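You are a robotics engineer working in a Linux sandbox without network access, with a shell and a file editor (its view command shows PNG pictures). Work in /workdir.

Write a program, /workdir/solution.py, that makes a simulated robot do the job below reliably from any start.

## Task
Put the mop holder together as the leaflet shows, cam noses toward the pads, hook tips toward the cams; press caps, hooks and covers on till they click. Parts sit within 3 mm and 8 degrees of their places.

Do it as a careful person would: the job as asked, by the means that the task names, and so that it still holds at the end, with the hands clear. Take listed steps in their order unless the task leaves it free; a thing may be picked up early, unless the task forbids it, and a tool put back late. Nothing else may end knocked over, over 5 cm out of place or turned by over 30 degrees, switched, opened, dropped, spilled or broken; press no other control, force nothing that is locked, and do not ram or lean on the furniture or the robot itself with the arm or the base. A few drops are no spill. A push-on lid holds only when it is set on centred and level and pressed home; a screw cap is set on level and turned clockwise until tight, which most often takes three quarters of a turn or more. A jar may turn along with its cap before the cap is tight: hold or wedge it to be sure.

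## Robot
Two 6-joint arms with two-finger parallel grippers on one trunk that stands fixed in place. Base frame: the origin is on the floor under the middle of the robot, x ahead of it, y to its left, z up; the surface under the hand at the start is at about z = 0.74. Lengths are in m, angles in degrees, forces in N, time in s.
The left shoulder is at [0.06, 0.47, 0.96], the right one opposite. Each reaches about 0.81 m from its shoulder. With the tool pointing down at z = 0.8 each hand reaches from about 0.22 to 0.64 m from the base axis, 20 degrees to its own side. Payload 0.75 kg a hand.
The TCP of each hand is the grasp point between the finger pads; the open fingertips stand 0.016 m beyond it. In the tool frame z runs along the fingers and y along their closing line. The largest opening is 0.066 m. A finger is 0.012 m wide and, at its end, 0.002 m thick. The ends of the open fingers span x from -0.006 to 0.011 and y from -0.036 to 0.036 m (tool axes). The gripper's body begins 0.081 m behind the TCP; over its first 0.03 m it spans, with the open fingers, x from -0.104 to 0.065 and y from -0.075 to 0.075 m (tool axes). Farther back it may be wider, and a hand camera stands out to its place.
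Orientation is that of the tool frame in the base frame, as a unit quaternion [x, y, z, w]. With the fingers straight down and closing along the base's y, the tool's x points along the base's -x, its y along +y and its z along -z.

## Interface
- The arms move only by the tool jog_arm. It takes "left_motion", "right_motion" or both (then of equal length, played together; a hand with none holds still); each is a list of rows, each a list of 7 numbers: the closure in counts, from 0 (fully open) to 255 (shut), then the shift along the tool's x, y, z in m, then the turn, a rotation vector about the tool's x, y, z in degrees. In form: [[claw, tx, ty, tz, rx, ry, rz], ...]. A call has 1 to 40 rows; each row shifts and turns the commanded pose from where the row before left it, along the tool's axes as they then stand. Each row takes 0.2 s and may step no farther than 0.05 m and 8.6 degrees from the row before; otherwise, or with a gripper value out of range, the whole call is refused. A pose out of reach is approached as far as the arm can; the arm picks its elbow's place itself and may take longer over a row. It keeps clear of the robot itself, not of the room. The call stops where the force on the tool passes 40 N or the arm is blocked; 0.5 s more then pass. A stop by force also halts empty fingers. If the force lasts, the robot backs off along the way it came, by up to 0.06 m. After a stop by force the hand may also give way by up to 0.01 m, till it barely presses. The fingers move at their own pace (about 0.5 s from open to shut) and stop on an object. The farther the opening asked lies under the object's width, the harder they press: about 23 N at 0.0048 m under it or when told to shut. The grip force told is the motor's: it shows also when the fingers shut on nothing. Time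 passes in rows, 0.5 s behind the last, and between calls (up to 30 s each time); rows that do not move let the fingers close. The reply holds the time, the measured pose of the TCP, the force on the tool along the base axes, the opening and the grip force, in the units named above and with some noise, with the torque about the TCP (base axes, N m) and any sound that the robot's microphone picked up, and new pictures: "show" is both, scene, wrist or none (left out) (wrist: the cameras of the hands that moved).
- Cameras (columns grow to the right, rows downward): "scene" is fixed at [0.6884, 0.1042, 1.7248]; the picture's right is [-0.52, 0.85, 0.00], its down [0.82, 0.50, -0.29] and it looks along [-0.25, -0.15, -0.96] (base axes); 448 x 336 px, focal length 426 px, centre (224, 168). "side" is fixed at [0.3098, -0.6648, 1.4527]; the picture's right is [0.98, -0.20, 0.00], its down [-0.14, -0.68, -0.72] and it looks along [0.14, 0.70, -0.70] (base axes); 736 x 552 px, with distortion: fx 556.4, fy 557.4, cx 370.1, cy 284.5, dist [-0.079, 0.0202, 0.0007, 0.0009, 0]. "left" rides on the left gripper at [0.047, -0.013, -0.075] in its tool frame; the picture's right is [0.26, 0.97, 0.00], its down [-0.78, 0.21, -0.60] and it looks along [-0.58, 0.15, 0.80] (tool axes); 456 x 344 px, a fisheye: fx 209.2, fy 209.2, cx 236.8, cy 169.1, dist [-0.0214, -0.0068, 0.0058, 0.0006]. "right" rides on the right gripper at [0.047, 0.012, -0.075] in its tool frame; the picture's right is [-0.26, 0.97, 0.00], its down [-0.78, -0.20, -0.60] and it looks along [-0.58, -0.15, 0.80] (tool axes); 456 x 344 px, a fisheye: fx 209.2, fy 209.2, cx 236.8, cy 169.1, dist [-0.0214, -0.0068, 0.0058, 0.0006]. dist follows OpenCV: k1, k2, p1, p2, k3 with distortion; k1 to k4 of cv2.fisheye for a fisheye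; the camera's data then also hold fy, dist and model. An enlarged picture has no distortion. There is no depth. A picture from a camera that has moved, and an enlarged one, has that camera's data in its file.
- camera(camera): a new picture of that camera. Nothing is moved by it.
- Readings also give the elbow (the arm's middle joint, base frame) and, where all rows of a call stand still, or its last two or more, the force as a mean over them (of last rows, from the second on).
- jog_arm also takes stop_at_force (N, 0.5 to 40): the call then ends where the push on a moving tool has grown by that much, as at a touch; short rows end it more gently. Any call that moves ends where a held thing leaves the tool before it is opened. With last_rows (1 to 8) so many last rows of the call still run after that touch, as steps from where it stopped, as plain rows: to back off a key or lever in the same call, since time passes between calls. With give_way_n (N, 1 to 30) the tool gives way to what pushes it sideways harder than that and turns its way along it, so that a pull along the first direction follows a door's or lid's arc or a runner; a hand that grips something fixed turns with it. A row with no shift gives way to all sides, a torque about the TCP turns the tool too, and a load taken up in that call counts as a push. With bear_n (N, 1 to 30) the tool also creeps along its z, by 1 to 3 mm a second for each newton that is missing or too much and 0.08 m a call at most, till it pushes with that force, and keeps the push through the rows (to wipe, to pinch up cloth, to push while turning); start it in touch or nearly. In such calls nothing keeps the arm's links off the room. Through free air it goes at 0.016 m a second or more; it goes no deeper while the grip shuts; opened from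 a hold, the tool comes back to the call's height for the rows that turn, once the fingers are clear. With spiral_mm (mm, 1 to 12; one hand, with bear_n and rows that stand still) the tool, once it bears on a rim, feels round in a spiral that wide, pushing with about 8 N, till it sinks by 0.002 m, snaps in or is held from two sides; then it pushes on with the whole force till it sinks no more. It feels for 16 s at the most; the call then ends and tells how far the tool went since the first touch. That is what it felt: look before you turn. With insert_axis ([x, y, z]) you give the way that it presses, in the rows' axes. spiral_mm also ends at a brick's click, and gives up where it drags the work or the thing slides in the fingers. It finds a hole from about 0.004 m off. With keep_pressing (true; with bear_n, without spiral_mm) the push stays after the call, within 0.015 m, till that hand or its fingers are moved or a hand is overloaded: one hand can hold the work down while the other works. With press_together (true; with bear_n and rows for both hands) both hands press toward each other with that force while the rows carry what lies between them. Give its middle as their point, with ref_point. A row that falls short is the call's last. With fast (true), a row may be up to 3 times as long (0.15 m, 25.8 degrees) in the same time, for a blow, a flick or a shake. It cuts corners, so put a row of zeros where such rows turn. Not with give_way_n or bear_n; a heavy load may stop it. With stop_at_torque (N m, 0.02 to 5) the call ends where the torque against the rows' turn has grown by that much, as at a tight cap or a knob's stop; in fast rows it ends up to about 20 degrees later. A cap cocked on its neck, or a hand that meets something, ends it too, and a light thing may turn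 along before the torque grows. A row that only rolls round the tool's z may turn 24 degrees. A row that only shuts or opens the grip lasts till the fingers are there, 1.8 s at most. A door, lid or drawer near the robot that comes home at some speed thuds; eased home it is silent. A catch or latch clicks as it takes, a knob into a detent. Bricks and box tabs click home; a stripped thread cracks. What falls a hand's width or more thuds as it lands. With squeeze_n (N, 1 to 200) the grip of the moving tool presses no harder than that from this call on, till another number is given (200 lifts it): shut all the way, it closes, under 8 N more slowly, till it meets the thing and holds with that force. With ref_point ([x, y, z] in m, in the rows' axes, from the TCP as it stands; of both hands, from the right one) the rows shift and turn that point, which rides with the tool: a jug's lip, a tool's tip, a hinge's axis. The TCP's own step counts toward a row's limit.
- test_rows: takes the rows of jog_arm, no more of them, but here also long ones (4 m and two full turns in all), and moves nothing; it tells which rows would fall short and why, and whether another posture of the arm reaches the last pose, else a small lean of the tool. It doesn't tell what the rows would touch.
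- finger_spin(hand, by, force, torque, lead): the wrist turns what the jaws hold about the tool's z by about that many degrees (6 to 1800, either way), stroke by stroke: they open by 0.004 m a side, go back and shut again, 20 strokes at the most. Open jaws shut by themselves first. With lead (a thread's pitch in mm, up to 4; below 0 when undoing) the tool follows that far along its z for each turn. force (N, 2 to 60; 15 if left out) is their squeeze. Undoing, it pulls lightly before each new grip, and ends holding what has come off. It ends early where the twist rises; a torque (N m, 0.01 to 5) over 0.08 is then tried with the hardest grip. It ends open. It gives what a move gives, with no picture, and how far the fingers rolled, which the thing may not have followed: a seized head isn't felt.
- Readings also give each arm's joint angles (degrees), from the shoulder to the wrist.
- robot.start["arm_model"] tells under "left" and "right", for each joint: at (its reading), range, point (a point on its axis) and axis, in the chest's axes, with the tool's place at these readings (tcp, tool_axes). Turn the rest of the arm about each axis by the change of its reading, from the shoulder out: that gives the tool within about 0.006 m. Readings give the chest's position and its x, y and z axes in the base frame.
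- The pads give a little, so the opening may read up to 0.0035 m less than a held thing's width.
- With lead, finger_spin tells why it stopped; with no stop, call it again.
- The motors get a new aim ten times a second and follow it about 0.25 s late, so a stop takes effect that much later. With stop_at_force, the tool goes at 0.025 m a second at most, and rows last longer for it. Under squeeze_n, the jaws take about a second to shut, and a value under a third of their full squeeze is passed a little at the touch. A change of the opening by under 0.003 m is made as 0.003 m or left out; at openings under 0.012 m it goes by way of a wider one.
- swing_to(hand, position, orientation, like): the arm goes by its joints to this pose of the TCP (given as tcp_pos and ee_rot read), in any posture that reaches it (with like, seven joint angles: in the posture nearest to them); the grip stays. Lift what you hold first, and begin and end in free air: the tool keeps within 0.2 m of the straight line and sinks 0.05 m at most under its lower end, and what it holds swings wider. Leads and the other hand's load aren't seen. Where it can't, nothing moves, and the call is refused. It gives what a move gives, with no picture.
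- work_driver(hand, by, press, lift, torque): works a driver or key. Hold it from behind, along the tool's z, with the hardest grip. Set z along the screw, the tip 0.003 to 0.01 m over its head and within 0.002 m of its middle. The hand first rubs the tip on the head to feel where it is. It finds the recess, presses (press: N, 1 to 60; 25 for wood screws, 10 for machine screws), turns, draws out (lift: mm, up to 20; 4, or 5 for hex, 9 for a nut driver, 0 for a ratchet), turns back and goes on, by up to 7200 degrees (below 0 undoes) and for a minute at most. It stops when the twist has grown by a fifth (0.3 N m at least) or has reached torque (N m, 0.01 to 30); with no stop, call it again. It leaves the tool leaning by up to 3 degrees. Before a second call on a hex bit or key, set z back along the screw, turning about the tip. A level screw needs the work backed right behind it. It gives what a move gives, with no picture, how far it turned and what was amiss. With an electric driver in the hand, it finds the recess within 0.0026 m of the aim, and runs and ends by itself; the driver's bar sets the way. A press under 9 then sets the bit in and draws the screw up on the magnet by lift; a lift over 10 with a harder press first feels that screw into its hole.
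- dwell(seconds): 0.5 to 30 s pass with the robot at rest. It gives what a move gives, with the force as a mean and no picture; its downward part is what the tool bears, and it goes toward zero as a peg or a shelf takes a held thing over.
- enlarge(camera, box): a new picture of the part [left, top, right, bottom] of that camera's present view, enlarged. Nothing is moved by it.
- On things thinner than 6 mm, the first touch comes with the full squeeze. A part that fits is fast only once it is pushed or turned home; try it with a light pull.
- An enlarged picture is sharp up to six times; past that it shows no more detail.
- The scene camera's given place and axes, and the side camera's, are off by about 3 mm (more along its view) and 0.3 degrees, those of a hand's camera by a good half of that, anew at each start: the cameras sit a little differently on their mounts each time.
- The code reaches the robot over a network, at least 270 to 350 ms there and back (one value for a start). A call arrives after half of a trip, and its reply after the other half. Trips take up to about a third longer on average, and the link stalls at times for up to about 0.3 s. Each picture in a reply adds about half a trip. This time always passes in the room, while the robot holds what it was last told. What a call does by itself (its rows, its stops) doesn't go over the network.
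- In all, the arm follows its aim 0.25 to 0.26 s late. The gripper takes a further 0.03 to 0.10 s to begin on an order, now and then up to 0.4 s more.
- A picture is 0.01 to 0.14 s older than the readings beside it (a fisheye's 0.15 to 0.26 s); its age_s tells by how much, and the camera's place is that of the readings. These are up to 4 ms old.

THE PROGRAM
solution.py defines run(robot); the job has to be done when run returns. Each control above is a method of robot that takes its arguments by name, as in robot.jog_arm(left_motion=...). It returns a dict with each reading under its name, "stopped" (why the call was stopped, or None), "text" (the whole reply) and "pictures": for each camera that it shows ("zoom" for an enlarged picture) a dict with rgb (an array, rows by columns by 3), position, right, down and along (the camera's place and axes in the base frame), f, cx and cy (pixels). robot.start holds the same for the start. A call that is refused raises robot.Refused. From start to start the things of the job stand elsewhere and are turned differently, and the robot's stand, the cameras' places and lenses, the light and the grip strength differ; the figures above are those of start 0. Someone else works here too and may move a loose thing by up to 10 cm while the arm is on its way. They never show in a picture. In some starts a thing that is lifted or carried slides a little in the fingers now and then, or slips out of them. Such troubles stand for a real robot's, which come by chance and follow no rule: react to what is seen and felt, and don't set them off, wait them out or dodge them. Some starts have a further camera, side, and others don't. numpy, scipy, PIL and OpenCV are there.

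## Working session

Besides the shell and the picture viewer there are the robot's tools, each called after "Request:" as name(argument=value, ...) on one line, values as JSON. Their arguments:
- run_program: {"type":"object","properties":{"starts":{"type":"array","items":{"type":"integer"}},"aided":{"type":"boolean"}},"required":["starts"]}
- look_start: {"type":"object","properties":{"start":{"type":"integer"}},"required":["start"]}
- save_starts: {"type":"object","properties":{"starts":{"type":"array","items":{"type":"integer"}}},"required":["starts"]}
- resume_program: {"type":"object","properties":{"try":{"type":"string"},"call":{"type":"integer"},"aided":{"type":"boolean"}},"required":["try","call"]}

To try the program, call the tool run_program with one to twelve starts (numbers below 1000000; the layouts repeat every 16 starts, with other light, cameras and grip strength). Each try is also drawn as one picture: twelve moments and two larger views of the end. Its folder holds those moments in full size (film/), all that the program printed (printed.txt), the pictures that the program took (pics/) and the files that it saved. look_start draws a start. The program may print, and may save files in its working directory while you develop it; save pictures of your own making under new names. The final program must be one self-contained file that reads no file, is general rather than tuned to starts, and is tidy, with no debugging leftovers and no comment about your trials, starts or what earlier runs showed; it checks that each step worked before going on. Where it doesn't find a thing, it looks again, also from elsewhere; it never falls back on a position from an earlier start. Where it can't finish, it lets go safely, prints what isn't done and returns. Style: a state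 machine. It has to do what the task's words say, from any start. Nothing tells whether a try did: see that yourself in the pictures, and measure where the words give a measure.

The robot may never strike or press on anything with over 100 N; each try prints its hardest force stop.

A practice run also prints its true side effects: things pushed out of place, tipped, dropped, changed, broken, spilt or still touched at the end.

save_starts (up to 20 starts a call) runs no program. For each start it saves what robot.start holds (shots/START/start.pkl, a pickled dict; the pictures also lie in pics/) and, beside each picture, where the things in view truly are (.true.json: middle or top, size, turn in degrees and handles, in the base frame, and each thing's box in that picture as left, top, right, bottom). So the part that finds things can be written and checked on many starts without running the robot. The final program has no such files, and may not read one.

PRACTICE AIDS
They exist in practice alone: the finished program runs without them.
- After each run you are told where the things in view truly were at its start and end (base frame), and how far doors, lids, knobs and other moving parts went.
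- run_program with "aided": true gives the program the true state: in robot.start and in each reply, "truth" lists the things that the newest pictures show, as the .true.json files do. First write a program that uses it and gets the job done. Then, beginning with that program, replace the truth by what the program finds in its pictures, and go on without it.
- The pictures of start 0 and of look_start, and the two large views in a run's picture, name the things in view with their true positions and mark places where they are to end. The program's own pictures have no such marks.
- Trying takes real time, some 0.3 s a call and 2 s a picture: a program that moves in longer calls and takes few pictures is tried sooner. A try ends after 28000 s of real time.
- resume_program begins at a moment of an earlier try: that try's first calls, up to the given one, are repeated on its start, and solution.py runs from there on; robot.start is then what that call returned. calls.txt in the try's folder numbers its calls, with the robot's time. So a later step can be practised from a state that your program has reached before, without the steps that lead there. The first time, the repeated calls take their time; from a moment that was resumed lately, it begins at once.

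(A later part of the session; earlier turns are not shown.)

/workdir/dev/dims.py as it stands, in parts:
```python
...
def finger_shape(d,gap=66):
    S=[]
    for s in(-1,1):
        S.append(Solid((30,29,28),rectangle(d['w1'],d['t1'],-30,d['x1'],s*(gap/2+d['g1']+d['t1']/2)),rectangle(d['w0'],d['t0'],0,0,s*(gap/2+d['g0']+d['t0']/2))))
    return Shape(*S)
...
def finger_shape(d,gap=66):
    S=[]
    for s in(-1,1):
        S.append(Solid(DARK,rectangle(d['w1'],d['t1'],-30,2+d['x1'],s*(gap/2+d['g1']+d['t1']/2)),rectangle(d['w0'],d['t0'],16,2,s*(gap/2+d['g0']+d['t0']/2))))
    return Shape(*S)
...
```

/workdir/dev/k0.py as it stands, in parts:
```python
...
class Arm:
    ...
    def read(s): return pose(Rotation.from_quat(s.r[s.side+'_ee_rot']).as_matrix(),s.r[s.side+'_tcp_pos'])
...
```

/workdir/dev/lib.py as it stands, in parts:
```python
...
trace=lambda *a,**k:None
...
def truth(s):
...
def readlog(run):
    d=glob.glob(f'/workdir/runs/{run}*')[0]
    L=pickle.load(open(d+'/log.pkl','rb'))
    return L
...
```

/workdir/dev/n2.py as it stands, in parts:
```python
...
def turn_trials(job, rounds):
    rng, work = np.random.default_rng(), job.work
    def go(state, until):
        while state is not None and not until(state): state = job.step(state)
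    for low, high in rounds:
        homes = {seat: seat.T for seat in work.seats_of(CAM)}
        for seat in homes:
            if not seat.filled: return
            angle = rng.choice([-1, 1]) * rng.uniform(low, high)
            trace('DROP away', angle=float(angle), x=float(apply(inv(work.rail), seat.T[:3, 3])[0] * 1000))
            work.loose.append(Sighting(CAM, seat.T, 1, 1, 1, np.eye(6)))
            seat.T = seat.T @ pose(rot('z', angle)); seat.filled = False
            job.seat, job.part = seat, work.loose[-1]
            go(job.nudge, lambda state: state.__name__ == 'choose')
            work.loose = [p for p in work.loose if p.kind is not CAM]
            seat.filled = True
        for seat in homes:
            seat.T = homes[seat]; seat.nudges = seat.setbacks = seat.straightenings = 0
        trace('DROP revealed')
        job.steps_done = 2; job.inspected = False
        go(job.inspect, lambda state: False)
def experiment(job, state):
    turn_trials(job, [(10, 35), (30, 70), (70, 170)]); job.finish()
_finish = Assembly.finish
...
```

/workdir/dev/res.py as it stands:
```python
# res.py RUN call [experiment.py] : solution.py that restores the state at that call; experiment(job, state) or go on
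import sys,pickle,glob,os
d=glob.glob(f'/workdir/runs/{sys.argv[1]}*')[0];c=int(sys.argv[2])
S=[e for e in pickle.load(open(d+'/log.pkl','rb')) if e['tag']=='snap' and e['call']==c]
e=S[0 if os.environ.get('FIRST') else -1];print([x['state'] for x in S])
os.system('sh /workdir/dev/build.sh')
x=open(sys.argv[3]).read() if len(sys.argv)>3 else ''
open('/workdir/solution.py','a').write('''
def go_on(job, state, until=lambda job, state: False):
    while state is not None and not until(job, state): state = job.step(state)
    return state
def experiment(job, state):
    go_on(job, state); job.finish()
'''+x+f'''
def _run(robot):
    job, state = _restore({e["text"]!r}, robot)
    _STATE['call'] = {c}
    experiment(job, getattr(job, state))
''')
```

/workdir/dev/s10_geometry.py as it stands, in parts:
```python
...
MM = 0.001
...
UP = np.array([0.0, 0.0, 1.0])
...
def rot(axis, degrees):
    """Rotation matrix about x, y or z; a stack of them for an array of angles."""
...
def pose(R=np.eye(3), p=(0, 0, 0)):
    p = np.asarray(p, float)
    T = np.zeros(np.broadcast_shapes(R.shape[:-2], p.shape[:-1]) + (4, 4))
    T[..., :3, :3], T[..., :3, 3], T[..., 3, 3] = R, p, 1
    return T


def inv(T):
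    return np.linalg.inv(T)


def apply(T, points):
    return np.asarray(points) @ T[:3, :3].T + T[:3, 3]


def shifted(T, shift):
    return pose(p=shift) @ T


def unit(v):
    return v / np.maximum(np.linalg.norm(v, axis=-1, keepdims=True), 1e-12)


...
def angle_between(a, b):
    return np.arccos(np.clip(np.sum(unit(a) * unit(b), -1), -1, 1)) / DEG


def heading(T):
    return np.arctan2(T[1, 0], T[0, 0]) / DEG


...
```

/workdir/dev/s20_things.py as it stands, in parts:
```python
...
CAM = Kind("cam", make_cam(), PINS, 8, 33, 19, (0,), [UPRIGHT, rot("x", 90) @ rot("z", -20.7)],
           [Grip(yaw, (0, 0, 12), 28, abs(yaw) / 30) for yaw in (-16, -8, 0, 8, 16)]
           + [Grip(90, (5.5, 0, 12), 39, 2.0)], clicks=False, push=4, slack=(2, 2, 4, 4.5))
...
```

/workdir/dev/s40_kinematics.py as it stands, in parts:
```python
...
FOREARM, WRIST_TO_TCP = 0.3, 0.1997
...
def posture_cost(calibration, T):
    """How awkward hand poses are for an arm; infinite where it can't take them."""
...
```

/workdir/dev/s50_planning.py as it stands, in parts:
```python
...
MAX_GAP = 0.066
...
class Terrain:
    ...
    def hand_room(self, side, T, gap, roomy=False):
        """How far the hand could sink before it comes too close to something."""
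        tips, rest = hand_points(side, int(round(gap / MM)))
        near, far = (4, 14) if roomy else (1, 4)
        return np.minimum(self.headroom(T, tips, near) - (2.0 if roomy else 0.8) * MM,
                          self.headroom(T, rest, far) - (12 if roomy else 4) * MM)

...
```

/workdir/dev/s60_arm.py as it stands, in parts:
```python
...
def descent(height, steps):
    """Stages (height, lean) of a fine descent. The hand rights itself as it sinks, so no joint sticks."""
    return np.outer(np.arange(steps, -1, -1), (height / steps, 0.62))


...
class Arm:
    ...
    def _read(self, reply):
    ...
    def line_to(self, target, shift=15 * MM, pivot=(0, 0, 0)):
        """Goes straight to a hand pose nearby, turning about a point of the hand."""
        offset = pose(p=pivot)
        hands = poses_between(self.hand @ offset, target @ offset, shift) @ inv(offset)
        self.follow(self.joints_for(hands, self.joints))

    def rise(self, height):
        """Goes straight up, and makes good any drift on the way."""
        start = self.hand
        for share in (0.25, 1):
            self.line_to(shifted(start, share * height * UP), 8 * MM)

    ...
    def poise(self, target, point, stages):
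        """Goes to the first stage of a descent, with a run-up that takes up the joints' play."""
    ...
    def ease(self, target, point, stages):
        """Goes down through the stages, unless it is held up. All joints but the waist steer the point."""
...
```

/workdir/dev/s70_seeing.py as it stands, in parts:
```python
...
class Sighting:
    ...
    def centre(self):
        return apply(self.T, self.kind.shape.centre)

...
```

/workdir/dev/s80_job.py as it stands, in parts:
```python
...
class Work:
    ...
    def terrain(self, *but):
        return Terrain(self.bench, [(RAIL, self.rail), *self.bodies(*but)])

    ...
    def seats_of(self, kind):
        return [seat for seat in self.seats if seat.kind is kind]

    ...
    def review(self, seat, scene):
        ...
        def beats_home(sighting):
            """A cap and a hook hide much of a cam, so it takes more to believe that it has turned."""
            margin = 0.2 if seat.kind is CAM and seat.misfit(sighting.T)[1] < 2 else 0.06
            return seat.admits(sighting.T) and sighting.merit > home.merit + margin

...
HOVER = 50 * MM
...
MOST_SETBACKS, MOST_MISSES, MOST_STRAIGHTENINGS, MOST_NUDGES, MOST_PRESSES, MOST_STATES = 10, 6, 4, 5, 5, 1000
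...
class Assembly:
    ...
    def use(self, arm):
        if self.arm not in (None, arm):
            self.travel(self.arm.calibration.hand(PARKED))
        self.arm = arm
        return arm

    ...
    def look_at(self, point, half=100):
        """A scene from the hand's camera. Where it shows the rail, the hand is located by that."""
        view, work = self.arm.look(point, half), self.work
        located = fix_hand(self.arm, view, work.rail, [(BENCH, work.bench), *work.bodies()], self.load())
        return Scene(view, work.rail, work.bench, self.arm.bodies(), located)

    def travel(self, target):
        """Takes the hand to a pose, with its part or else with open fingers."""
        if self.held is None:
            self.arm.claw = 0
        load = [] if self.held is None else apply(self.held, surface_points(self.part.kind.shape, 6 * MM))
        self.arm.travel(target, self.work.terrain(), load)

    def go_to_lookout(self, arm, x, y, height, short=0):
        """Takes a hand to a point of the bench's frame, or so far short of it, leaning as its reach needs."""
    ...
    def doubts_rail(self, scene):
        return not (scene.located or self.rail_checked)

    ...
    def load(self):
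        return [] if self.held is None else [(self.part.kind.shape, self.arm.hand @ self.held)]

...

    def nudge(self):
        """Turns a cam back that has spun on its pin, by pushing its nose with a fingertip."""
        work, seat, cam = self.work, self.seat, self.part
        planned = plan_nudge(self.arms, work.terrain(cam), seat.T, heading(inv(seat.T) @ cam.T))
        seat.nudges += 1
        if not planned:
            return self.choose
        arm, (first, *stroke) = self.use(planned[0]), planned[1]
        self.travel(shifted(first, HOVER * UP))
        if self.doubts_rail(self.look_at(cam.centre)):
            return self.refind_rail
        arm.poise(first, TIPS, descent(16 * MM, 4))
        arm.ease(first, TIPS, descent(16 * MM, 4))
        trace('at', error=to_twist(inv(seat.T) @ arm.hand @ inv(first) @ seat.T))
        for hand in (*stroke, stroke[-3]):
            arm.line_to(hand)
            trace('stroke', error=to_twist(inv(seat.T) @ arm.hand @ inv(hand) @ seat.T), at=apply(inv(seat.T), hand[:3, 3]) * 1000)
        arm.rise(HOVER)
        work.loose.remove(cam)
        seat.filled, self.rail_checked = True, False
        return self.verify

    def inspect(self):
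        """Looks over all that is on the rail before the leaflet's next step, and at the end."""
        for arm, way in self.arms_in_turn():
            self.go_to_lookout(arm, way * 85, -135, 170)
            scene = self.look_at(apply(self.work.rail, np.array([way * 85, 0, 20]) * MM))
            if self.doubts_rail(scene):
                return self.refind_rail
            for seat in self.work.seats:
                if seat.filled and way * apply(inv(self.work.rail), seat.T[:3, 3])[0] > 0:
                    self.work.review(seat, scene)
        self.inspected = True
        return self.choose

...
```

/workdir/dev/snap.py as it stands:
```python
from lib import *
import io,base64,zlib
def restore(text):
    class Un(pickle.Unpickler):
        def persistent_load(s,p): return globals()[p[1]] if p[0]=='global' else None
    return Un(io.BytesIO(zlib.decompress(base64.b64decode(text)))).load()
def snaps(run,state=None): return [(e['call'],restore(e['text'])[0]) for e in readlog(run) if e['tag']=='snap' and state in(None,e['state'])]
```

```bash
cd /workdir; awk '$1>=1030 && $1<=1107' runs/035_start304/trace.txt | grep "stroke\| at " | cut -c1-110; echo; awk '$1>=1265' runs/035_start304/trace.txt | grep -v "stroke\|ease\|fix \|CHOOSE\|kind=pad\|kind=hook\|kind=cap\|kind=cover\|VERIFY\|NUDGE\|BAD" | cut -c1-140
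```

```text
1030 1527s     at err=[-1.0 1.8 0.9 0.2 -0.3 0.3]
1031 1529s     stroke err=[-0.8 -0.1 0.4 0.0 -0.2 -0.2] at=[-19.4 -56.1 28.2]
1032 1530s     stroke err=[0.2 -0.5 -0.6 -0.4 0.3 0.1] at=[-17.8 -56.2 28.2]
1033 1531s     stroke err=[-1.5 -1.0 -2.7 -0.1 0.3 0.2] at=[-16.3 -56.3 28.2]
1034 1532s     stroke err=[2.0 0.9 3.4 0.2 -0.1 -0.3] at=[-14.8 -56.2 28.2]
1035 1533s     stroke err=[0.6 0.0 -0.1 0.1 -0.1 0.1] at=[-13.2 -56.1 28.2]
1036 1534s     stroke err=[-1.1 0.2 -0.8 0.0 -0.1 0.3] at=[-11.7 -55.8 28.2]
1037 1535s     stroke err=[-0.3 0.1 -0.2 -0.2 -0.0 0.1] at=[-10.2 -55.5 28.2]
1038 1536s     stroke err=[0.8 -1.1 0.1 -0.1 -0.0 -0.2] at=[-4.7 -56.6 28.2]
1039 1537s     stroke err=[0.2 -0.0 -0.8 -0.0 0.1 -0.1] at=[4.6 -59.1 28.2]
1040 1538s     stroke err=[-0.4 0.6 0.8 0.2 0.2 -0.1] at=[6.3 -58.5 28.2]
1041 1539s     stroke err=[1.9 -0.7 1.2 0.1 -0.3 -0.3] at=[7.6 -57.8 28.2]
1042 1541s     stroke err=[0.3 -0.2 0.4 0.1 0.2 0.1] at=[8.9 -57.0 28.2]
1043 1542s     stroke err=[0.2 -0.4 0.4 0.1 0.0 0.1] at=[10.1 -56.0 28.2]
1044 1543s     stroke err=[1.6 -0.5 -0.0 -0.1 -0.4 -0.0] at=[11.3 -55.0 28.2]
1045 1544s     stroke err=[1.6 -0.1 0.4 0.0 -0.0 -0.4] at=[12.4 -53.9 28.2]
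1046 1545s     stroke err=[1.1 -0.9 0.3 0.0 -0.0 -0.4] at=[13.4 -52.7 28.2]
1047 1546s     stroke err=[0.8 -1.4 0.5 -0.2 0.0 -0.1] at=[14.3 -51.5 28.2]
1048 1547s     stroke err=[1.0 -0.7 0.5 0.2 0.2 -0.1] at=[15.1 -50.2 28.2]
1049 1548s     stroke err=[1.1 -1.1 0.6 0.3 -0.0 -0.0] at=[15.8 -48.9 28.2]
1050 1549s     stroke err=[1.6 -1.0 -0.5 -0.3 -0.2 0.0] at=[16.4 -47.5 28.2]
1051 1550s     stroke err=[1.7 -1.5 -0.6 -0.1 -0.2 -0.5] at=[17.0 -46.0 28.2]
1052 1551s     stroke err=[2.6 1.3 -0.4 0.4 -0.1 -0.5] at=[15.8 -48.9 28.2]
1065 1568s     at err=[-0.2 0.7 0.7 0.4 -0.6 0.2]
1066 1569s     stroke err=[0.1 0.2 0.8 0.3 0.1 0.2] at=[-5.8 -57.9 32.6]
1067 1570s     stroke err=[1.6 0.0 -0.6 -0.1 -0.1 -0.4] at=[-4.4 -57.4 32.6]
1068 1571s     stroke err=[-1.8 1.8 -0.0 0.1 0.2 0.6] at=[-2.9 -56.8 32.6]
1069 1572s     stroke err=[0.4 0.5 0.6 -0.1 -0.3 -0.2] at=[-1.5 -56.2 32.6]
1070 1573s     stroke err=[1.1 -1.5 0.0 0.1 -0.0 -0.3] at=[-0.2 -55.4 32.6]
1071 1574s     stroke err=[0.8 -0.9 -0.1 0.1 -0.0 -0.1] at=[1.1 -54.6 32.6]
1072 1575s     stroke err=[0.7 -1.0 0.4 0.1 -0.1 -0.0] at=[2.3 -53.6 32.6]
1073 1576s     stroke err=[0.8 -1.2 0.7 -0.4 0.2 -0.1] at=[3.4 -52.6 32.6]
1074 1577s     stroke err=[2.8 0.9 0.7 0.2 -0.1 -0.3] at=[4.5 -51.5 32.6]
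1075 1578s     stroke err=[2.4 -0.9 -1.6 0.1 -0.4 -0.2] at=[5.5 -50.3 32.6]
1076 1579s     stroke err=[0.4 -0.5 4.0 -0.1 0.3 0.1] at=[6.4 -49.1 32.6]
1077 1580s     stroke err=[2.3 0.9 2.9 0.2 -0.5 -0.3] at=[7.2 -47.8 32.6]
1078 1581s     stroke err=[2.4 1.0 2.2 0.5 -0.5 -0.3] at=[7.9 -46.4 32.6]
1079 1582s     stroke err=[1.4 -1.3 0.6 0.1 -0.2 -0.1] at=[8.5 -45.0 32.6]
1080 1584s     stroke err=[1.1 -3.5 -1.7 -0.2 0.3 -0.2] at=[9.0 -43.5 32.6]
1081 1585s     stroke err=[1.7 -1.7 -1.9 -0.3 0.3 -0.3] at=[7.9 -46.4 32.6]
1095 1602s     at err=[0.1 0.1 1.5 0.1 -0.0 -0.3]
1096 1603s     stroke err=[0.4 0.2 -0.2 0.1 -0.0 -0.3] at=[3.5 -51.1 31.1]
1097 1604s     stroke err=[-0.5 -0.4 -0.5 0.0 -0.0 -0.0] at=[4.5 -49.9 31.1]
1098 1605s     stroke err=[0.8 0.5 0.7 -0.0 -0.1 0.1] at=[5.4 -48.6 31.1]
1099 1606s     stroke err=[-0.6 -1.1 -1.0 -0.1 0.1 0.1] at=[6.2 -47.3 31.1]
1100 1607s     stroke err=[1.4 0.3 0.3 0.1 -0.1 -0.0] at=[7.0 -46.0 31.1]
1101 1608s     stroke err=[1.1 -0.7 0.0 0.2 0.0 -0.4] at=[7.6 -44.6 31.1]
1102 1609s     stroke err=[0.6 -2.1 0.1 0.2 0.0 -0.3] at=[8.1 -43.1 31.1]
1103 1610s     stroke err=[0.7 -0.1 -0.0 -0.2 0.1 0.2] at=[7.0 -46.0 31.1]

1265 1832s     at err=[0.5 0.6 -0.1 0.1 0.1 -0.2]
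1293 1862s     review kind=cam o0.73 s0.93 v0.49 misfit=[0.8 0.0 0.2 1.0] rival=0.01
1293 1862s       TRUE turn 1.6
1293 1862s     DROP revealed 
1293 1862s INSPECT 
1297 1868s     review kind=cam o0.55 s0.80 v0.30 misfit=[0.4 0.0 0.5 88.0] rival=0.48
1297 1868s       TRUE turn 80.0
1303 1883s     review kind=cam o0.74 s0.91 v0.45 misfit=[0.4 0.5 0.2 75.6] rival=0.75
1303 1883s       TRUE turn -76.0
1303 1883s     review kind=cam o0.65 s0.71 v0.48 misfit=[0.2 0.1 0.6 0.1] rival=0.13
1303 1883s       TRUE turn -32.0
1303 1883s     plan nudge turn=-75.55 left=0 arm=left finger=1.00 push=[0.7 0.7 -0.1] up=[-0.3 0.2 -0.9]
1312 1900s     at err=[0.6 0.8 0.8 0.3 -0.1 0.4]
1339 1929s     review kind=cam o0.87 s0.99 v0.70 misfit=[0.7 0.4 0.4 38.6] rival=0.30
1339 1929s       TRUE turn -38.0
1339 1929s     plan nudge turn=-38.57 left=0 arm=left finger=1.00 push=[0.9 0.5 0.0] up=[0.0 0.0 -1.0]
1350 1944s     at err=[1.3 -0.5 0.3 0.1 -0.2 -0.4]
1368 1963s     review kind=cam o0.68 s0.95 v0.54 misfit=[0.6 0.3 0.8 34.5] rival=0.28
1368 1963s       TRUE turn 34.0
1368 1963s     plan nudge turn=34.45 left=0 arm=left finger=1.00 push=[0.7 -0.7 -0.2] up=[-0.2 0.1 -1.0]
1377 1976s     at err=[0.8 0.6 -0.8 0.6 -0.1 -0.0]
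1394 1994s     review kind=cam o0.81 s0.99 v0.64 misfit=[0.5 0.1 0.2 2.9] rival=0.00
1394 1994s       TRUE turn -3.0
1394 1994s     plan nudge turn=88.00 left=0 arm=right finger=-1.00 push=[0.3 0.9 0.2] up=[-0.2 0.3 -0.9]
1407 2019s     at err=[0.2 0.3 -0.7 -0.2 0.6 0.3]
1438 2053s     review kind=cam o0.84 s0.95 v0.65 misfit=[0.6 0.4 0.5 3.2] rival=0.00
1438 2053s       TRUE turn 3.0
1438 2053s APPROACH cam at [-15.  16.  20.] -> -20 right c11.1 w39 tilt 30>30 q[ 49.  59.  51. -28.  54.  62.]
1441 2058s     saw parts=[]
1441 2058s SEARCH 
1445 2066s     saw parts=[]
1448 2070s     saw parts=[]
1453 2082s     saw parts=[]
1456 2086s     saw parts=[]
1459 2094s     saw parts=[]
1462 2099s     saw parts=[]
1465 2103s     saw parts=[]
1468 2107s     saw parts=[]
1471 2112s     saw parts=[('cam', -17, 21, 20)]
1471 2112s     plan nudge turn=59.36 left=0 arm=right finger=-1.00 push=[-0.0 1.0 -0.1] up=[-0.4 -0.1 -0.9]
1484 2137s     at err=[-0.0 -0.2 -0.7 -0.2 -0.5 -0.1]
1507 2161s     review kind=cam o0.89 s0.97 v0.70 misfit=[0.6 0.4 0.2 31.4] rival=-0.00
1507 2161s       TRUE turn -32.0
1507 2161s     plan nudge turn=-31.43 left=0 arm=right finger=-1.00 push=[-0.9 -0.3 0.2] up=[-0.2 0.1 -1.0]
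1518 2176s     at err=[-0.4 0.6 -0.0 0.4 -0.3 -0.1]
1534 2193s     review kind=cam o0.84 s0.90 v0.70 misfit=[0.8 0.4 0.3 6.5] rival=0.01
1534 2193s       TRUE turn 7.0
1534 2193s     plan nudge turn=6.51 left=0 arm=right finger=-1.00 push=[-0.7 0.7 -0.0] up=[-0.2 -0.2 -1.0]
1544 2208s     at err=[-0.3 -0.3 0.2 -0.4 0.4 -0.5]
1554 2219s     review kind=cam o0.84 s0.99 v0.69 misfit=[0.5 0.1 0.4 0.2] rival=-0.00
1554 2219s       TRUE turn -0.0
1554 2219s INSPECT 
1558 2228s     review kind=cam o0.76 s0.94 v0.48 misfit=[0.4 0.4 0.5 3.2] rival=-0.01
1558 2228s       TRUE turn 3.0
1564 2244s     review kind=cam o0.83 s0.91 v0.55 misfit=[0.2 0.2 0.4 2.2] rival=0.06
1564 2244s       TRUE turn -3.0
1564 2244s     review kind=cam o0.76 s0.97 v0.48 misfit=[0.2 0.4 0.4 0.7] rival=-0.01
1564 2244s       TRUE turn -0.0
1564 2244s NEXT_STEP 
```

```bash
cd /workdir; awk '($1>=1350 && $1<=1368)||($1>=1484 && $1<=1534)' runs/035_start304/trace.txt | grep "stroke\| at " | cut -c1-110; cat > dev/n3.py <<'E'
from snap import *
run=sys.argv[1]; a,b=int(sys.argv[2]),int(sys.argv[3])
L=readlog(run)
job=[restore(e['text'])[0] for e in L if e['tag']=='snap' and e['state']=='verify' and e['call']>=a][0]
arm=job.arm; S=job.seat.T
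for e in L:
    if e['tag']=='call' and a<=e['call']<=b and e['name']=='jog_arm':
        arm._read(e['r']); H=inv(S)@arm.hand
        tips=[apply(H,np.array([[x,y,16] for x in(-3,7)])*MM)/MM for y in(-33,33)]
        t=min(tips,key=lambda t:np.linalg.norm(t[:,:2]))
        print(e['call'],t.round(1).ravel(),arm.force)
E
cd dev; python3 n3.py 035_start304 1358 1368;  python3 n3.py 035_start304 1498 1507
```

```text
1350 1944s     at err=[1.3 -0.5 0.3 0.1 -0.2 -0.4]
1351 1944s     stroke err=[0.1 -0.2 0.6 -0.2 0.2 0.0] at=[-2.6 -56.8 31.7]
1352 1946s     stroke err=[-1.7 0.9 0.3 0.1 0.3 0.1] at=[-1.2 -56.1 31.7]
1353 1947s     stroke err=[-0.6 -1.1 -1.0 -0.2 -0.2 -0.1] at=[0.1 -55.3 31.7]
1354 1948s     stroke err=[0.3 -0.3 0.6 0.1 0.1 -0.0] at=[1.4 -54.5 31.7]
1355 1949s     stroke err=[0.1 -0.5 1.0 0.1 0.1 -0.1] at=[2.6 -53.5 31.7]
1356 1950s     stroke err=[1.3 -1.4 -0.4 -0.3 -0.3 -0.1] at=[3.8 -52.5 31.7]
1357 1951s     stroke err=[0.6 -1.9 -0.3 -0.2 -0.1 -0.2] at=[4.8 -51.4 31.7]
1358 1952s     stroke err=[1.1 -0.7 0.7 0.2 0.3 -0.0] at=[5.8 -50.2 31.7]
1359 1953s     stroke err=[1.3 -0.7 0.8 -0.1 -0.1 -0.2] at=[6.7 -49.0 31.7]
1360 1954s     stroke err=[2.0 0.3 0.5 0.1 -0.4 -0.1] at=[7.5 -47.7 31.7]
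1361 1955s     stroke err=[1.6 -0.3 0.5 -0.0 -0.2 -0.1] at=[8.3 -46.3 31.7]
1362 1956s     stroke err=[1.0 -1.4 0.6 0.2 0.2 -0.3] at=[8.9 -44.9 31.7]
1363 1957s     stroke err=[1.3 -1.4 0.3 -0.0 0.2 -0.3] at=[9.4 -43.4 31.7]
1364 1959s     stroke err=[1.9 -1.4 -2.9 -0.3 -0.3 -0.3] at=[8.3 -46.3 31.7]
1484 2137s     at err=[-0.0 -0.2 -0.7 -0.2 -0.5 -0.1]
1485 2138s     stroke err=[2.5 0.9 -5.0 0.0 -0.5 0.0] at=[-20.4 -5.5 30.3]
1486 2139s     stroke err=[0.3 1.2 0.1 -0.0 -0.0 -0.1] at=[-18.9 -5.6 30.3]
1487 2140s     stroke err=[-0.0 -0.0 0.9 -0.1 -0.0 -0.0] at=[-17.4 -5.9 30.3]
1488 2141s     stroke err=[-0.3 -1.3 -0.4 -0.1 -0.1 0.1] at=[-15.9 -6.3 30.3]
1489 2142s     stroke err=[-0.2 -0.2 -0.8 -0.1 0.0 0.0] at=[-14.4 -6.8 30.3]
1490 2143s     stroke err=[-0.4 0.3 0.3 0.1 0.1 0.1] at=[-13.0 -7.3 30.3]
1491 2144s     stroke err=[0.6 -0.7 0.6 0.2 0.1 -0.2] at=[-11.6 -8.0 30.3]
1492 2145s     stroke err=[-1.4 -1.1 1.0 -0.1 0.2 -0.1] at=[-10.2 -8.8 30.3]
1493 2146s     stroke err=[0.4 0.2 -1.3 0.0 -0.3 0.1] at=[-9.0 -9.7 30.3]
1494 2147s     stroke err=[0.3 -0.4 -0.7 -0.0 0.0 0.2] at=[-7.7 -10.6 30.3]
1495 2148s     stroke err=[0.6 -0.1 0.2 0.2 0.2 -0.0] at=[-6.5 -11.7 30.3]
1496 2150s     stroke err=[1.2 0.0 -0.6 -0.2 -0.2 -0.3] at=[-5.4 -12.8 30.3]
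1497 2151s     stroke err=[-0.0 0.9 0.7 -0.1 0.2 -0.1] at=[-4.4 -14.0 30.3]
1498 2152s     stroke err=[0.0 -0.0 -0.3 -0.0 0.1 -0.2] at=[-3.4 -15.3 30.3]
1499 2153s     stroke err=[-1.3 0.9 0.5 0.4 0.1 0.5] at=[-2.4 -16.7 30.3]
1500 2154s     stroke err=[0.4 0.4 -0.9 -0.1 -0.0 -0.3] at=[-1.4 -18.2 30.3]
1501 2155s     stroke err=[0.4 -0.2 1.2 0.2 -0.1 0.1] at=[-0.2 -20.0 30.3]
1502 2156s     stroke err=[0.1 -0.2 -1.9 -0.3 -0.1 0.1] at=[6.2 -24.7 30.3]
1503 2157s     stroke err=[-0.9 0.6 6.2 0.2 0.5 -0.2] at=[-1.4 -18.2 30.3]
1518 2176s     at err=[-0.4 0.6 -0.0 0.4 -0.3 -0.1]
1519 2177s     stroke err=[3.5 0.4 -4.5 -0.2 -0.5 -0.0] at=[-8.2 -49.0 36.0]
1520 2178s     stroke err=[1.1 -0.4 -0.4 -0.1 -0.1 -0.1] at=[-7.0 -48.1 36.0]
1521 2179s     stroke err=[-2.5 1.1 4.0 0.2 0.6 -0.0] at=[-5.8 -47.2 36.0]
1522 2180s     stroke err=[0.2 -0.7 0.8 0.1 -0.1 0.1] at=[-4.6 -46.1 36.0]
1523 2181s     stroke err=[-0.2 -1.7 -0.9 -0.6 -0.2 -0.0] at=[-3.5 -45.0 36.0]
1524 2182s     stroke err=[-0.6 -2.2 -1.0 -0.2 -0.1 -0.7] at=[-2.5 -43.8 36.0]
1525 2183s     stroke err=[-1.7 -3.2 -1.0 -0.3 0.2 -0.1] at=[-1.6 -42.6 36.0]
1526 2185s     stroke err=[3.3 7.4 3.3 0.9 -0.1 0.6] at=[-0.8 -41.3 36.0]
1527 2186s     stroke err=[0.2 -2.6 -2.1 -0.1 -0.1 0.7] at=[-0.1 -39.9 36.0]
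1528 2187s     stroke err=[0.9 -1.5 -0.4 -0.3 -0.1 -0.3] at=[0.6 -38.5 36.0]
1529 2188s     stroke err=[-0.2 1.1 1.2 0.4 -0.1 -0.2] at=[1.2 -37.0 36.0]
1530 2189s     stroke err=[-1.1 1.2 0.7 0.1 -0.0 0.2] at=[-0.1 -39.9 36.0]
1358 [ 26.1 -23.3  17.2  17.4 -18.3  17.5] [-12.7  10.6   1.8]
1359 [ 27.  -22.1  17.6  18.4 -17.1  17.7] [-10.9   8.1   3.5]
1360 [ 28.5 -19.8  17.4  19.9 -14.8  17.5] [-12.6   9.3   2.2]
1361 [ 28.9 -19.1  17.2  20.2 -14.   17.4] [-12.9   9.8   3.9]
1362 [ 29.  -18.9  17.1  20.4 -13.8  17.4] [-13.1   9.5   4.7]
1363 [ 29.8 -17.3  16.9  21.2 -12.3  17.1] [-14.3   9.3   4.3]
1364 [ 29.  -20.1  14.   20.4 -15.1  14.1] [ 11.1 -16.5  -1.6]
1365 [ 23.6 -16.3  22.3  14.9 -11.5  22.5] [  8.3 -10.   -5.9]
1366 [ 21.8 -11.8  66.5  13.1  -6.9  66.6] [ 16.3 -14.6  -1.8]
1367 [ 21.9 -12.   66.6  13.2  -7.1  66.7] [ 12.7 -11.5  -1.7]
1498 [ 6.5 18.9 20.7 14.4 14.5 16.4] [12.2 11.2 -4.5]
1499 [ 5.9 18.4 21.5 13.9 14.2 17.2] [ 8.6  8.9 -3.9]
1500 [ 8.8 16.4 20.  16.8 12.1 15.8] [12.8 10.3 -4.6]
1501 [ 9.9 13.9 22.2 17.9  9.6 18. ] [11.8 10.3 -4.3]
1502 [16.   9.5 19.  23.9  5.2 14.8] [10.7  9.9 -4.6]
1503 [ 7.8 16.5 27.1 15.7 12.1 22.8] [-7.9 -9.   1.8]
1504 [ 7.1 14.4 32.8 15.1 10.1 28.6] [ 0.9  0.7 -5.8]
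1505 [ 9.5 16.4 79.6 17.4 12.1 75.2] [ 1.6  2.1 -5.6]
1506 [ 9.5 16.4 79.7 17.4 12.1 75.3] [ 2.7  1.8 -4.6]
```

```bash
cd /workdir/dev; cp bak34/s50_planning.py s50_planning.py; cat >> s50_planning.py <<'E'


def touching(finger, R, edge, depth=8 * MM):
    """Hand poses, turned by R, at which a finger reaches down beside a top edge. The edge's x points outward."""
    ends = np.linspace(*finger.rings, 47)[24:].reshape(-1, 3) @ R.transpose(0, 2, 1)
    level = ends[..., 2].min(1, keepdims=True) + depth
    gaps = np.where(ends[..., 2] < level, ends @ edge[:3, 0], np.inf)
    weights = np.exp((gaps.min(1, keepdims=True) - gaps) / (0.2 * MM))[..., None]
    ends[..., 2] = level
    return pose(R, edge[:3, 3] - (weights * ends).sum(1) / weights.sum(1))


def swung(hands, point, spot):
    """Hand poses turned about the wrist so that a point that rides with them comes over a spot."""
    wrists = hands[..., :3, 3] - WRIST_TO_TCP * hands[..., :3, 2]
    before, after = point - wrists, spot - wrists
    after[..., 2] = -np.sqrt(np.sum(before ** 2, -1) - np.sum(after[..., :2] ** 2, -1))
    return pose(Rotation.from_rotvec(np.cross(unit(before), unit(after))).as_matrix(), wrists) @ shifted(hands, -wrists)


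def plan_nudge(arms, terrain, cam, turn):
    """How an open finger can push a cam's nose round by a turn, or None.

    Returns the arm, its first hand pose, the finger's leading point and the spots for that to pass.
    """
    side = -np.sign(turn)
    turns = turn + side * np.arange(0, abs(turn) + 20, 4)[::-1]
    flanks = cam @ pose(rot("z", turns)) @ pose(rot("z", side * 69.3), np.array([19.3, side * 7.5, 23.7]) * MM)
    spots, options = flanks[:, :3, 3], []
    bearing, lean, spin = np.mgrid[0:360:15, 2:50:6, 0:360:15].reshape(3, -1)
    R = rot("z", bearing) @ rot("y", 180 - lean) @ rot("z", spin)
    for arm, finger in itertools.product(arms, finger_shape(MAX_GAP).solids):
        last = touching(finger, R, flanks[-1])
        lead = (touching(finger, R, flanks[0])[:, :3, 3] - spots[0] - last[:, :3, 3] + spots[-1]) @ flanks[0, :3, 0]
        strokes = swung(last[lead < 1.5 * MM, None], spots[-1], spots)
        cost = posture_cost(arm.calibration, strokes).max(1)
        tips = strokes @ np.r_[finger.rings[-1].mean(0), 1]
        cost[tips[..., 2].max(1) > spots[0, 2] - 3 * MM] = np.inf
        backhanded = np.sign(finger.centre[1]) * strokes[:, -1, :3, 1] @ -flanks[-1, :3, 0]
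        cost += 8 * np.maximum(backhanded, 0)
        for roomy, more in ((False, np.inf), (True, 3)):
            fit = np.isfinite(cost)
            cost[fit] += np.where(terrain.hand_room(arm.side, strokes[fit], MAX_GAP, roomy).min(1) < 2 * MM, more, 0)
        best = strokes[cost.argmin()]
        options.append((cost.min(), arm, best[0], apply(inv(best[-1]), spots[-1]), spots))
    cost, *nudge = min(options, key=lambda option: option[0])
    trace('plan nudge', turn=float(turn), cost=float(cost), arm=nudge[0].side, point=nudge[2] * 1000, push=-flanks[-1][:3, 0] @ nudge[1][:3, :3], up=nudge[1][2, :3])
    return nudge if np.isfinite(cost) else None
E
cat > n1.py <<'E'
from lib import *
import lib
class Rb: pass
last={}
def tr(tag,**k): last.update(k)
lib.trace=tr
for s in map(int,sys.argv[1:]):
    rb=Rb(); rb.start=pickle.load(open(f'/workdir/shots/{s}/start.pkl','rb'))
    arms=[Arm(rb,'left'),Arm(rb,'right')]
    rail,_=truth(s); w=Work(rail)
    for x in w.seats: x.filled=True
    print(s,rail[:2,3]*1000)
    for seat in w.seats_of(CAM):
        seat.filled=False; ter=w.terrain(); seat.filled=True; out=[]; t0=time.time()
        for turn in (-140,-110,-90,-70,-50,-30,-10,10,30,50,70,90,140):
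            for step in (44,20):
                p=plan_nudge(arms,ter,seat.T@pose(rot('z',turn)),np.clip(-turn,-step,step))
                if p: break
            if p is None: out.append(f'{turn}:NONE'); continue
            out.append(f'{turn}{"" if step==44 else "s"} {p[0].side[0]}{angle_between(p[1][:3,2],-UP):.0f} c{last["cost"]:.0f}{"B" if last["push"][1]*last["point"][1]>3 else ""}')
        print('  ','|'.join(out),f'{(time.time()-t0)/13:.1f}s')
E
export OMP_NUM_THREADS=1; (timeout 500 python3 -u n1.py 0 2 3 > /tmp/n1a.txt 2>&1 &) ; timeout 550 python3 -u n1.py 12 15 9 > /tmp/n1b.txt; sleep 5; cat /tmp/n1a.txt /tmp/n1b.txt
```

```text
0 [515. -55.]
Traceback (most recent call last):
  File "/workdir/dev/n1.py", line 17, in <module>
    p=plan_nudge(arms,ter,seat.T@pose(rot('z',turn)),np.clip(-turn,-step,step))
  File "/workdir/dev/s50_planning.py", line 293, in plan_nudge
    strokes = swung(last[lead < 1.5 * MM, None], spots[-1], spots)
  File "/workdir/dev/s50_planning.py", line 276, in swung
    return pose(Rotation.from_rotvec(np.cross(unit(before), unit(after))).as_matrix(), wrists) @ shifted(hands, -wrists)
                ~~~~~~~~~~~~~~~~~~~~^^^^^^^^^^^^^^^^^^^^^^^^^^^^^^^^^^^^^
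  File "scipy/spatial/transform/_rotation.pyx", line 1280, in scipy.spatial.transform._rotation.Rotation.from_rotvec
ValueError: Expected `rot_vec` to have shape (3,) or (N, 3), got (2015, 16, 3)
12 [ 465. -105.]Traceback (most recent call last):
  File "/workdir/dev/n1.py", line 17, in <module>
    p=plan_nudge(arms,ter,seat.T@pose(rot('z',turn)),np.clip(-turn,-step,step))
  File "/workdir/dev/s50_planning.py", line 293, in plan_nudge
    strokes = swung(last[lead < 1.5 * MM, None], spots[-1], spots)
  File "/workdir/dev/s50_planning.py", line 276, in swung
    return pose(Rotation.from_rotvec(np.cross(unit(before), unit(after))).as_matrix(), wrists) @ shifted(hands, -wrists)
                ~~~~~~~~~~~~~~~~~~~~^^^^^^^^^^^^^^^^^^^^^^^^^^^^^^^^^^^^^
  File "scipy/spatial/transform/_rotation.pyx", line 1280, in scipy.spatial.transform._rotation.Rotation.from_rotvec
ValueError: Expected `rot_vec` to have shape (3,) or (N, 3), got (2015, 16, 3)
```

```bash
cd /workdir/dev; python3 - <<'E'
p='s50_planning.py'; s=open(p).read()
s=s.replace("strokes = swung(last[lead < 1.5 * MM, None], spots[-1], spots)","strokes = np.stack([swung(last[lead < 1.5 * MM], spots[-1], spot) for spot in spots], 1)")
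open(p,'w').write(s)
E
export OMP_NUM_THREADS=1; (timeout 500 python3 -u n1.py 0 2 3 > /tmp/n1a.txt 2>&1 &) ; timeout 550 python3 -u n1.py 12 15 9 > /tmp/n1b.txt; sleep 5; cat /tmp/n1a.txt /tmp/n1b.txt
```

```text
0 [515. -55.]
   -140 l8 c0|-110 l25 c4|-90 l28 c9B|-70 l26 c11B|-50s l28 c10B|-30 l18 c4|-10 l12 c0|10 l23 c1|30 l15 c4|50s l40 c4|70 l7 c8B|90 l32 c5|140 l9 c3 0.6s
   -140 r7 c4|-110 l31 c4|-90 l28 c8B|-70 l26 c10B|-50s l28 c10B|-30 r26 c2B|-10 r20 c0|10 r11 c0|30 r10 c5|50s r17 c5|70 r18 c6|90s r22 c4|140 r18 c6 0.5s
   -140 r4 c0|-110 r14 c3|-90 r28 c8B|-70 r26 c10B|-50s r28 c10B|-30 r26 c2B|-10 r8 c0|10 r3 c0|30 r3 c0|50 r20 c0|70 r20 c1|90 r20 c2B|140 r9 c0 0.8s
2 [565. -55.]
   -140 l19 c0|-110 l25 c4|-90 l28 c8B|-70 l26 c10B|-50s l28 c10B|-30 l35 c4|-10 l36 c1|10 l21 c7|30:NONE|50:NONE|70s l34 c4|90s l34 c1|140 l21 c4 0.5s
   -140:NONE|-110 l37 c5|-90 l33 c9B|-70 l32 c13B|-50s r22 c11B|-30 r26 c2B|-10 r26 c1|10:NONE|30:NONE|50:NONE|70:NONE|90:NONE|140:NONE 0.4s
   -140 r7 c0|-110 r14 c3|-90 r8 c9B|-70 r6 c11B|-50s r6 c10B|-30 r26 c2B|-10 r14 c0|10 r5 c0|30 r7 c0|50 r13 c3|70 r17 c3|90 r17 c3|140 r7 c0 0.5s
3 [515.  95.]
   -140 l7 c0|-110 l14 c3|-90 l26 c4|-70 l4 c11B|-50s l20 c7|-30 l20 c2B|-10 l7 c0|10 l2 c0|30 l7 c0|50 l7 c0|70 l11 c0|90 l15 c0|140 l6 c0 1.1s
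   -140 l7 c0|-110 l25 c4|-90 l28 c9B|-70 l4 c11B|-50s l2 c10B|-30 l19 c2B|-10 l8 c0|10 l9 c0|30 l9 c3|50 l4 c3|70 l4 c3|90 l21 c1|140 l4 c0 0.8s
   -140 l14 c3|-110 l25 c4|-90 l28 c8B|-70 l26 c10B|-50s l28 c10B|-30 r26 c2B|-10 r26 c1|10 r16 c2|30:NONE|50s l34 c7|70s l22 c4|90 l14 c6|140 l14 c5 0.6s
12 [ 465. -105.]
   -140 l8 c0|-110 l25 c4|-90 l27 c9B|-70 l4 c11B|-50s l28 c10B|-30 r26 c2B|-10 r20 c0|10 r11 c0|30 r7 c5|50s l34 c2|70 l32 c3|90 l32 c4|140 l19 c3 0.8s
   -140 r4 c0|-110 r14 c3|-90 r28 c8B|-70 r26 c10B|-50s r28 c10B|-30 r26 c2B|-10 r8 c0|10 r8 c0|30 r16 c0|50 r13 c0|70 r20 c1|90 r20 c2B|140 r6 c0 0.9s
   -140 r4 c0|-110 r14 c3|-90 r23 c3|-70 r26 c10B|-50s r20 c5|-30 r26 c3B|-10 r8 c0|10 r2 c0|30 r3 c0|50 r7 c0|70 r11 c0|90 r8 c0|140 r4 c0 1.1s
15 [515.  -5.]
   -140 l7 c0|-110 l25 c4|-90 l27 c9B|-70 l4 c11B|-50s l2 c10B|-30 l20 c2B|-10 l8 c0|10 l9 c0|30 l18 c0|50 l14 c1|70 l32 c1|90 l20 c1|140 l4 c0 0.8s
   -140 l14 c3|-110 l25 c4|-90 l28 c8B|-70 l26 c10B|-50s l28 c10B|-30 r26 c2B|-10 r26 c1|10 r16 c3|30:NONE|50s l34 c7|70s l22 c4|90 l14 c6|140 l14 c5 0.6s
   -140 r5 c0|-110 r14 c3|-90 r8 c9B|-70 r6 c11B|-50s r6 c10B|-30 r26 c2B|-10 r8 c0|10 r3 c0|30 r5 c0|50 r20 c2|70 r17 c3|90 r16 c3|140 r9 c0 0.6s
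9 [465.  45.]
   -140 l7 c0|-110 l14 c3|-90 l26 c4|-70 l4 c11B|-50s l20 c3|-30 l20 c2B|-10 l7 c0|10 l1 c0|30 l7 c0|50 l7 c0|70 l11 c0|90 l5 c0|140 l6 c0 1.1s
   -140 l7 c0|-110 l25 c4|-90 l6 c9B|-70 l4 c11B|-50s l2 c10B|-30 l19 c2B|-10 l8 c0|10 l7 c0|30 l18 c3B|50 l4 c3|70 l11 c1|90 l20 c1|140 l4 c0 0.9s
   -140 r4 c0|-110 r14 c3|-90 l28 c8B|-70 l26 c10B|-50s l28 c10B|-30 r26 c2B|-10 r8 c0|10 r3 c0|30 r5 c0|50 r20 c1|70 r13 c3|90 r16 c3|140 r6 c0 0.7s
```

```bash
cd /workdir/dev; python3 - <<'E'
p='s50_planning.py'; s=open(p).read()
s=s.replace("for arm, finger in itertools.product(arms, finger_shape(MAX_GAP).solids):","for arm, finger, depth in itertools.product(arms, finger_shape(MAX_GAP).solids, np.array([6, 10, 15]) * MM):")
s=s.replace("touching(finger, R, flanks[-1])","touching(finger, R, flanks[-1], depth)").replace("touching(finger, R, flanks[0])","touching(finger, R, flanks[0], depth)").replace("edge, depth=8 * MM","edge, depth").replace("47)[24:]","47)[20:]")
s=s.replace("abs(turn) + 20, 4","abs(turn) + 16, 4")
open(p,'w').write(s)
E
export OMP_NUM_THREADS=1; (timeout 500 python3 -u n1.py 2 > /tmp/n1a.txt 2>&1 &) ; timeout 550 python3 -u n1.py 0 15 > /tmp/n1b.txt; cat /tmp/n1a.txt /tmp/n1b.txt
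```

```text
2 [565. -55.]
   -140 l15 c0|-110 l18 c3|-90 l16 c8B|-70 l15 c10B|-50 l12 c9B|-30 l30 c4|-10 l30 c1|10 l34 c5|30:NONE|50:NONE|70s l35 c2|90s l35 c1|140 l20 c4 1.3s
   -140 l27 c7B|-110 l37 c5|-90 l33 c10B|-70 r12 c15B|-50 r26 c7B|-30 r26 c1|-10 r25 c1|10 r22 c2|30 r31 c12B|50s r36 c5|70s r41 c5|90s r34 c5|140s r41 c7 1.0s
   -140 r7 c0|-110 r19 c3|-90 r16 c8B|-70 r15 c10B|-50 r5 c7B|-30 r13 c0|-10 r14 c0|10 r4 c0|30 r6 c0|50 r19 c3|70 r18 c3|90 r17 c3|140 r7 c0 1.3s
0 [515. -55.]
   -140 l8 c0|-110 l18 c3|-90 l16 c8B|-70 l15 c10B|-50 l37 c6B|-30 l19 c1|-10 l13 c0|10 l28 c1|30 l24 c4|50 l15 c4|70 l15 c4|90 l32 c1|140 l9 c0 1.5s
   -140 r7 c3|-110 l31 c4|-90 l28 c8B|-70 l27 c10B|-50 r13 c7B|-30 r20 c0|-10 r20 c0|10 r10 c0|30 r12 c3|50 r26 c4|70 r25 c4|90 r24 c4|140 r10 c2 1.2s
   -140 r5 c0|-110 r19 c3|-90 r16 c8B|-70 r15 c10B|-50 r5 c7B|-30 r13 c0|-10 r4 c0|10 r4 c0|30 r2 c0|50 r17 c0|70 r19 c1|90 r19 c2B|140 r9 c0 1.9s
15 [515.  -5.]
   -140 l7 c0|-110 l18 c3|-90 l16 c8B|-70 l15 c10B|-50 l37 c6B|-30 l13 c0|-10 l3 c0|10 l9 c0|30 l12 c0|50 l13 c0|70 l7 c1|90 l6 c0|140 l5 c0 2.0s
   -140 l16 c0|-110 l18 c3|-90 l16 c8B|-70 l15 c10B|-50 r37 c7B|-30 r26 c1|-10 r25 c1|10 r22 c1|30 l14 c5|50 l13 c6|70s l23 c4|90 l15 c6|140 l16 c3 1.4s
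   -140 r5 c0|-110 r19 c3|-90 r16 c8B|-70 r15 c10B|-50 r5 c7B|-30 r13 c0|-10 r8 c0|10 r3 c0|30 r4 c0|50 r31 c2|70 r12 c3|90 r16 c3|140 r9 c0 1.6s
```

```bash
cd /workdir/dev; python3 - <<'E'
import re
p='s80_job.py'; s=open(p).read()
a=s.index("    def nudge(self):"); b=s.index("    def inspect(self):")
s=s[:a]+'''    def nudge(self):
        """Turns a cam back that has spun on its pin. A fingertip pushes its nose, led by the wrist alone."""
        work, seat, cam = self.work, self.seat, self.part
        turn, terrain = heading(inv(seat.T) @ cam.T), work.terrain(cam)
        plans = (plan_nudge(self.arms, terrain, seat.T @ pose(rot("z", turn)), np.clip(-turn, -most, most))
                 for most in (44, 24, 12))
        planned = next(filter(None, plans), None)
        if not planned:
            seat.nudges = MOST_NUDGES
            return self.choose
        arm, start, point, spots = planned
        self.use(arm)
        self.travel(shifted(start, HOVER * UP))
        if self.doubts_rail(self.look_at(cam.centre)):
            return self.refind_rail
        seat.nudges += 1
        arm.poise(start, point, descent(20 * MM, 5))
        arm.ease(start, point, descent(20 * MM, 5))
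        trace('at', at=(apply(inv(seat.T) @ arm.hand, point) - apply(inv(seat.T), spots[0])) * 1000)
        if np.linalg.norm(apply(arm.hand, point) - apply(start, point)) < 3 * MM:
            for spot in (*spots[1:], spots[-4]):
                arm.line_to(swung(arm.hand, apply(arm.hand, point), spot))
                trace('stroke', at=(apply(inv(seat.T) @ arm.hand, point) - apply(inv(seat.T), spot)) * 1000, force=arm.force)
        arm.rise(HOVER)
        work.loose.remove(cam)
        seat.filled, self.rail_checked = True, False
        return self.inspect

'''+s[b:]
s=s.replace("self.go_to_lookout(arm, way * 85, -135, 170)","self.go_to_lookout(arm, way * 85, -20, 150)")
s=s.replace("margin = 0.2 if","margin = 0.1 if")
open(p,'w').write(s)
p='n2.py'; s=open(p).read()
s=s.replace("""            go(job.nudge, lambda state: state.__name__ == 'choose')
""","""            job.steps_done = 2
            go(job.nudge, lambda state: state.__name__ in ('next_step', 'approach', 'make_room'))
""").replace("[(10, 35), (30, 70), (70, 170)]","[(8, 20), (20, 40), (40, 130)]")
open(p,'w').write(s)
E
python3 res.py 033_start304 735 n2.py
```

```text
['choose', 'next_step']
```

Request:
resume_program(try="033_start304", call=735, aided=true)

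```text
start 304: the program ran to its end; ended at 3798 s after 1539 calls; force stops 0; side effects: none; picture: runs/036_start304/film.png
truly, at the start (base frame, m): grip cam middle [0.485, 0.183, 0.761], turned -45.0 degrees; grip pad middle [0.59, -0.184, 0.763], turned -173.0 degrees; grip cam middle [0.401, 0.224, 0.761], turned -130.0 degrees; grip pad middle [0.596, -0.283, 0.763], turned 92.0 degrees; grip cam middle [0.467, 0.245, 0.761], turned 149.0 degrees; grip pad middle [0.407, -0.172, 0.763], turned 36.0 degrees; cam cap middle [0.557, 0.243, 0.756], turned -50.0 degrees; cam cap middle [0.62, 0.232, 0.756], turned -45.0 degrees; cam cap middle [0.587, 0.059, 0.756], turned -146.0 degrees; tool hook middle [0.42, -0.235, 0.782], turned -90.0 degrees; tool hook middle [0.42, -0.295, 0.782], turned -90.0 degrees; tool hook middle [0.42, -0.355, 0.782], turned -90.0 degrees; screw cover middle [0.379, 0.32, 0.756], turned 97.0 degrees; screw cover middle [0.369, -0.245, 0.756], turned 12.0 degrees; mop holder work board middle [0.485, -0.055, 0.751], turned -90.0 degrees; holder rail middle [0.515, -0.055, 0.769], turned -90.0 degrees
truly, at the end (base frame, m): grip cam middle [0.53, -0.139, 0.769], turned -88.0 degrees; grip pad middle [0.528, -0.087, 0.771], turned -90.0 degrees; grip cam middle [0.531, -0.04, 0.769], turned -91.0 degrees; grip pad middle [0.528, -0.187, 0.771], turned 90.0 degrees; grip cam middle [0.531, 0.06, 0.769], turned -94.0 degrees; grip pad middle [0.529, 0.013, 0.771], turned 90.0 degrees; cam cap middle [0.53, -0.134, 0.789], turned -109.0 degrees; cam cap middle [0.53, -0.034, 0.789], turned -104.0 degrees; cam cap middle [0.531, 0.066, 0.789], turned -159.0 degrees; tool hook middle [0.489, -0.134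, 0.785], turned -91.0 degrees; tool hook middle [0.489, -0.034, 0.785], turned -90.0 degrees; tool hook middle [0.49, 0.066, 0.785], turned -90.0 degrees; screw cover middle [0.515, 0.113, 0.765], turned 89.0 degrees; screw cover middle [0.514, -0.221, 0.765], turned 90.0 degrees; glass spray bottle middle [0.336, 0.655, 0.816], turned -78.0 degrees; folded blue t-shirt middle [0.43, -0.61, 0.771], turned -89.0 degrees
```

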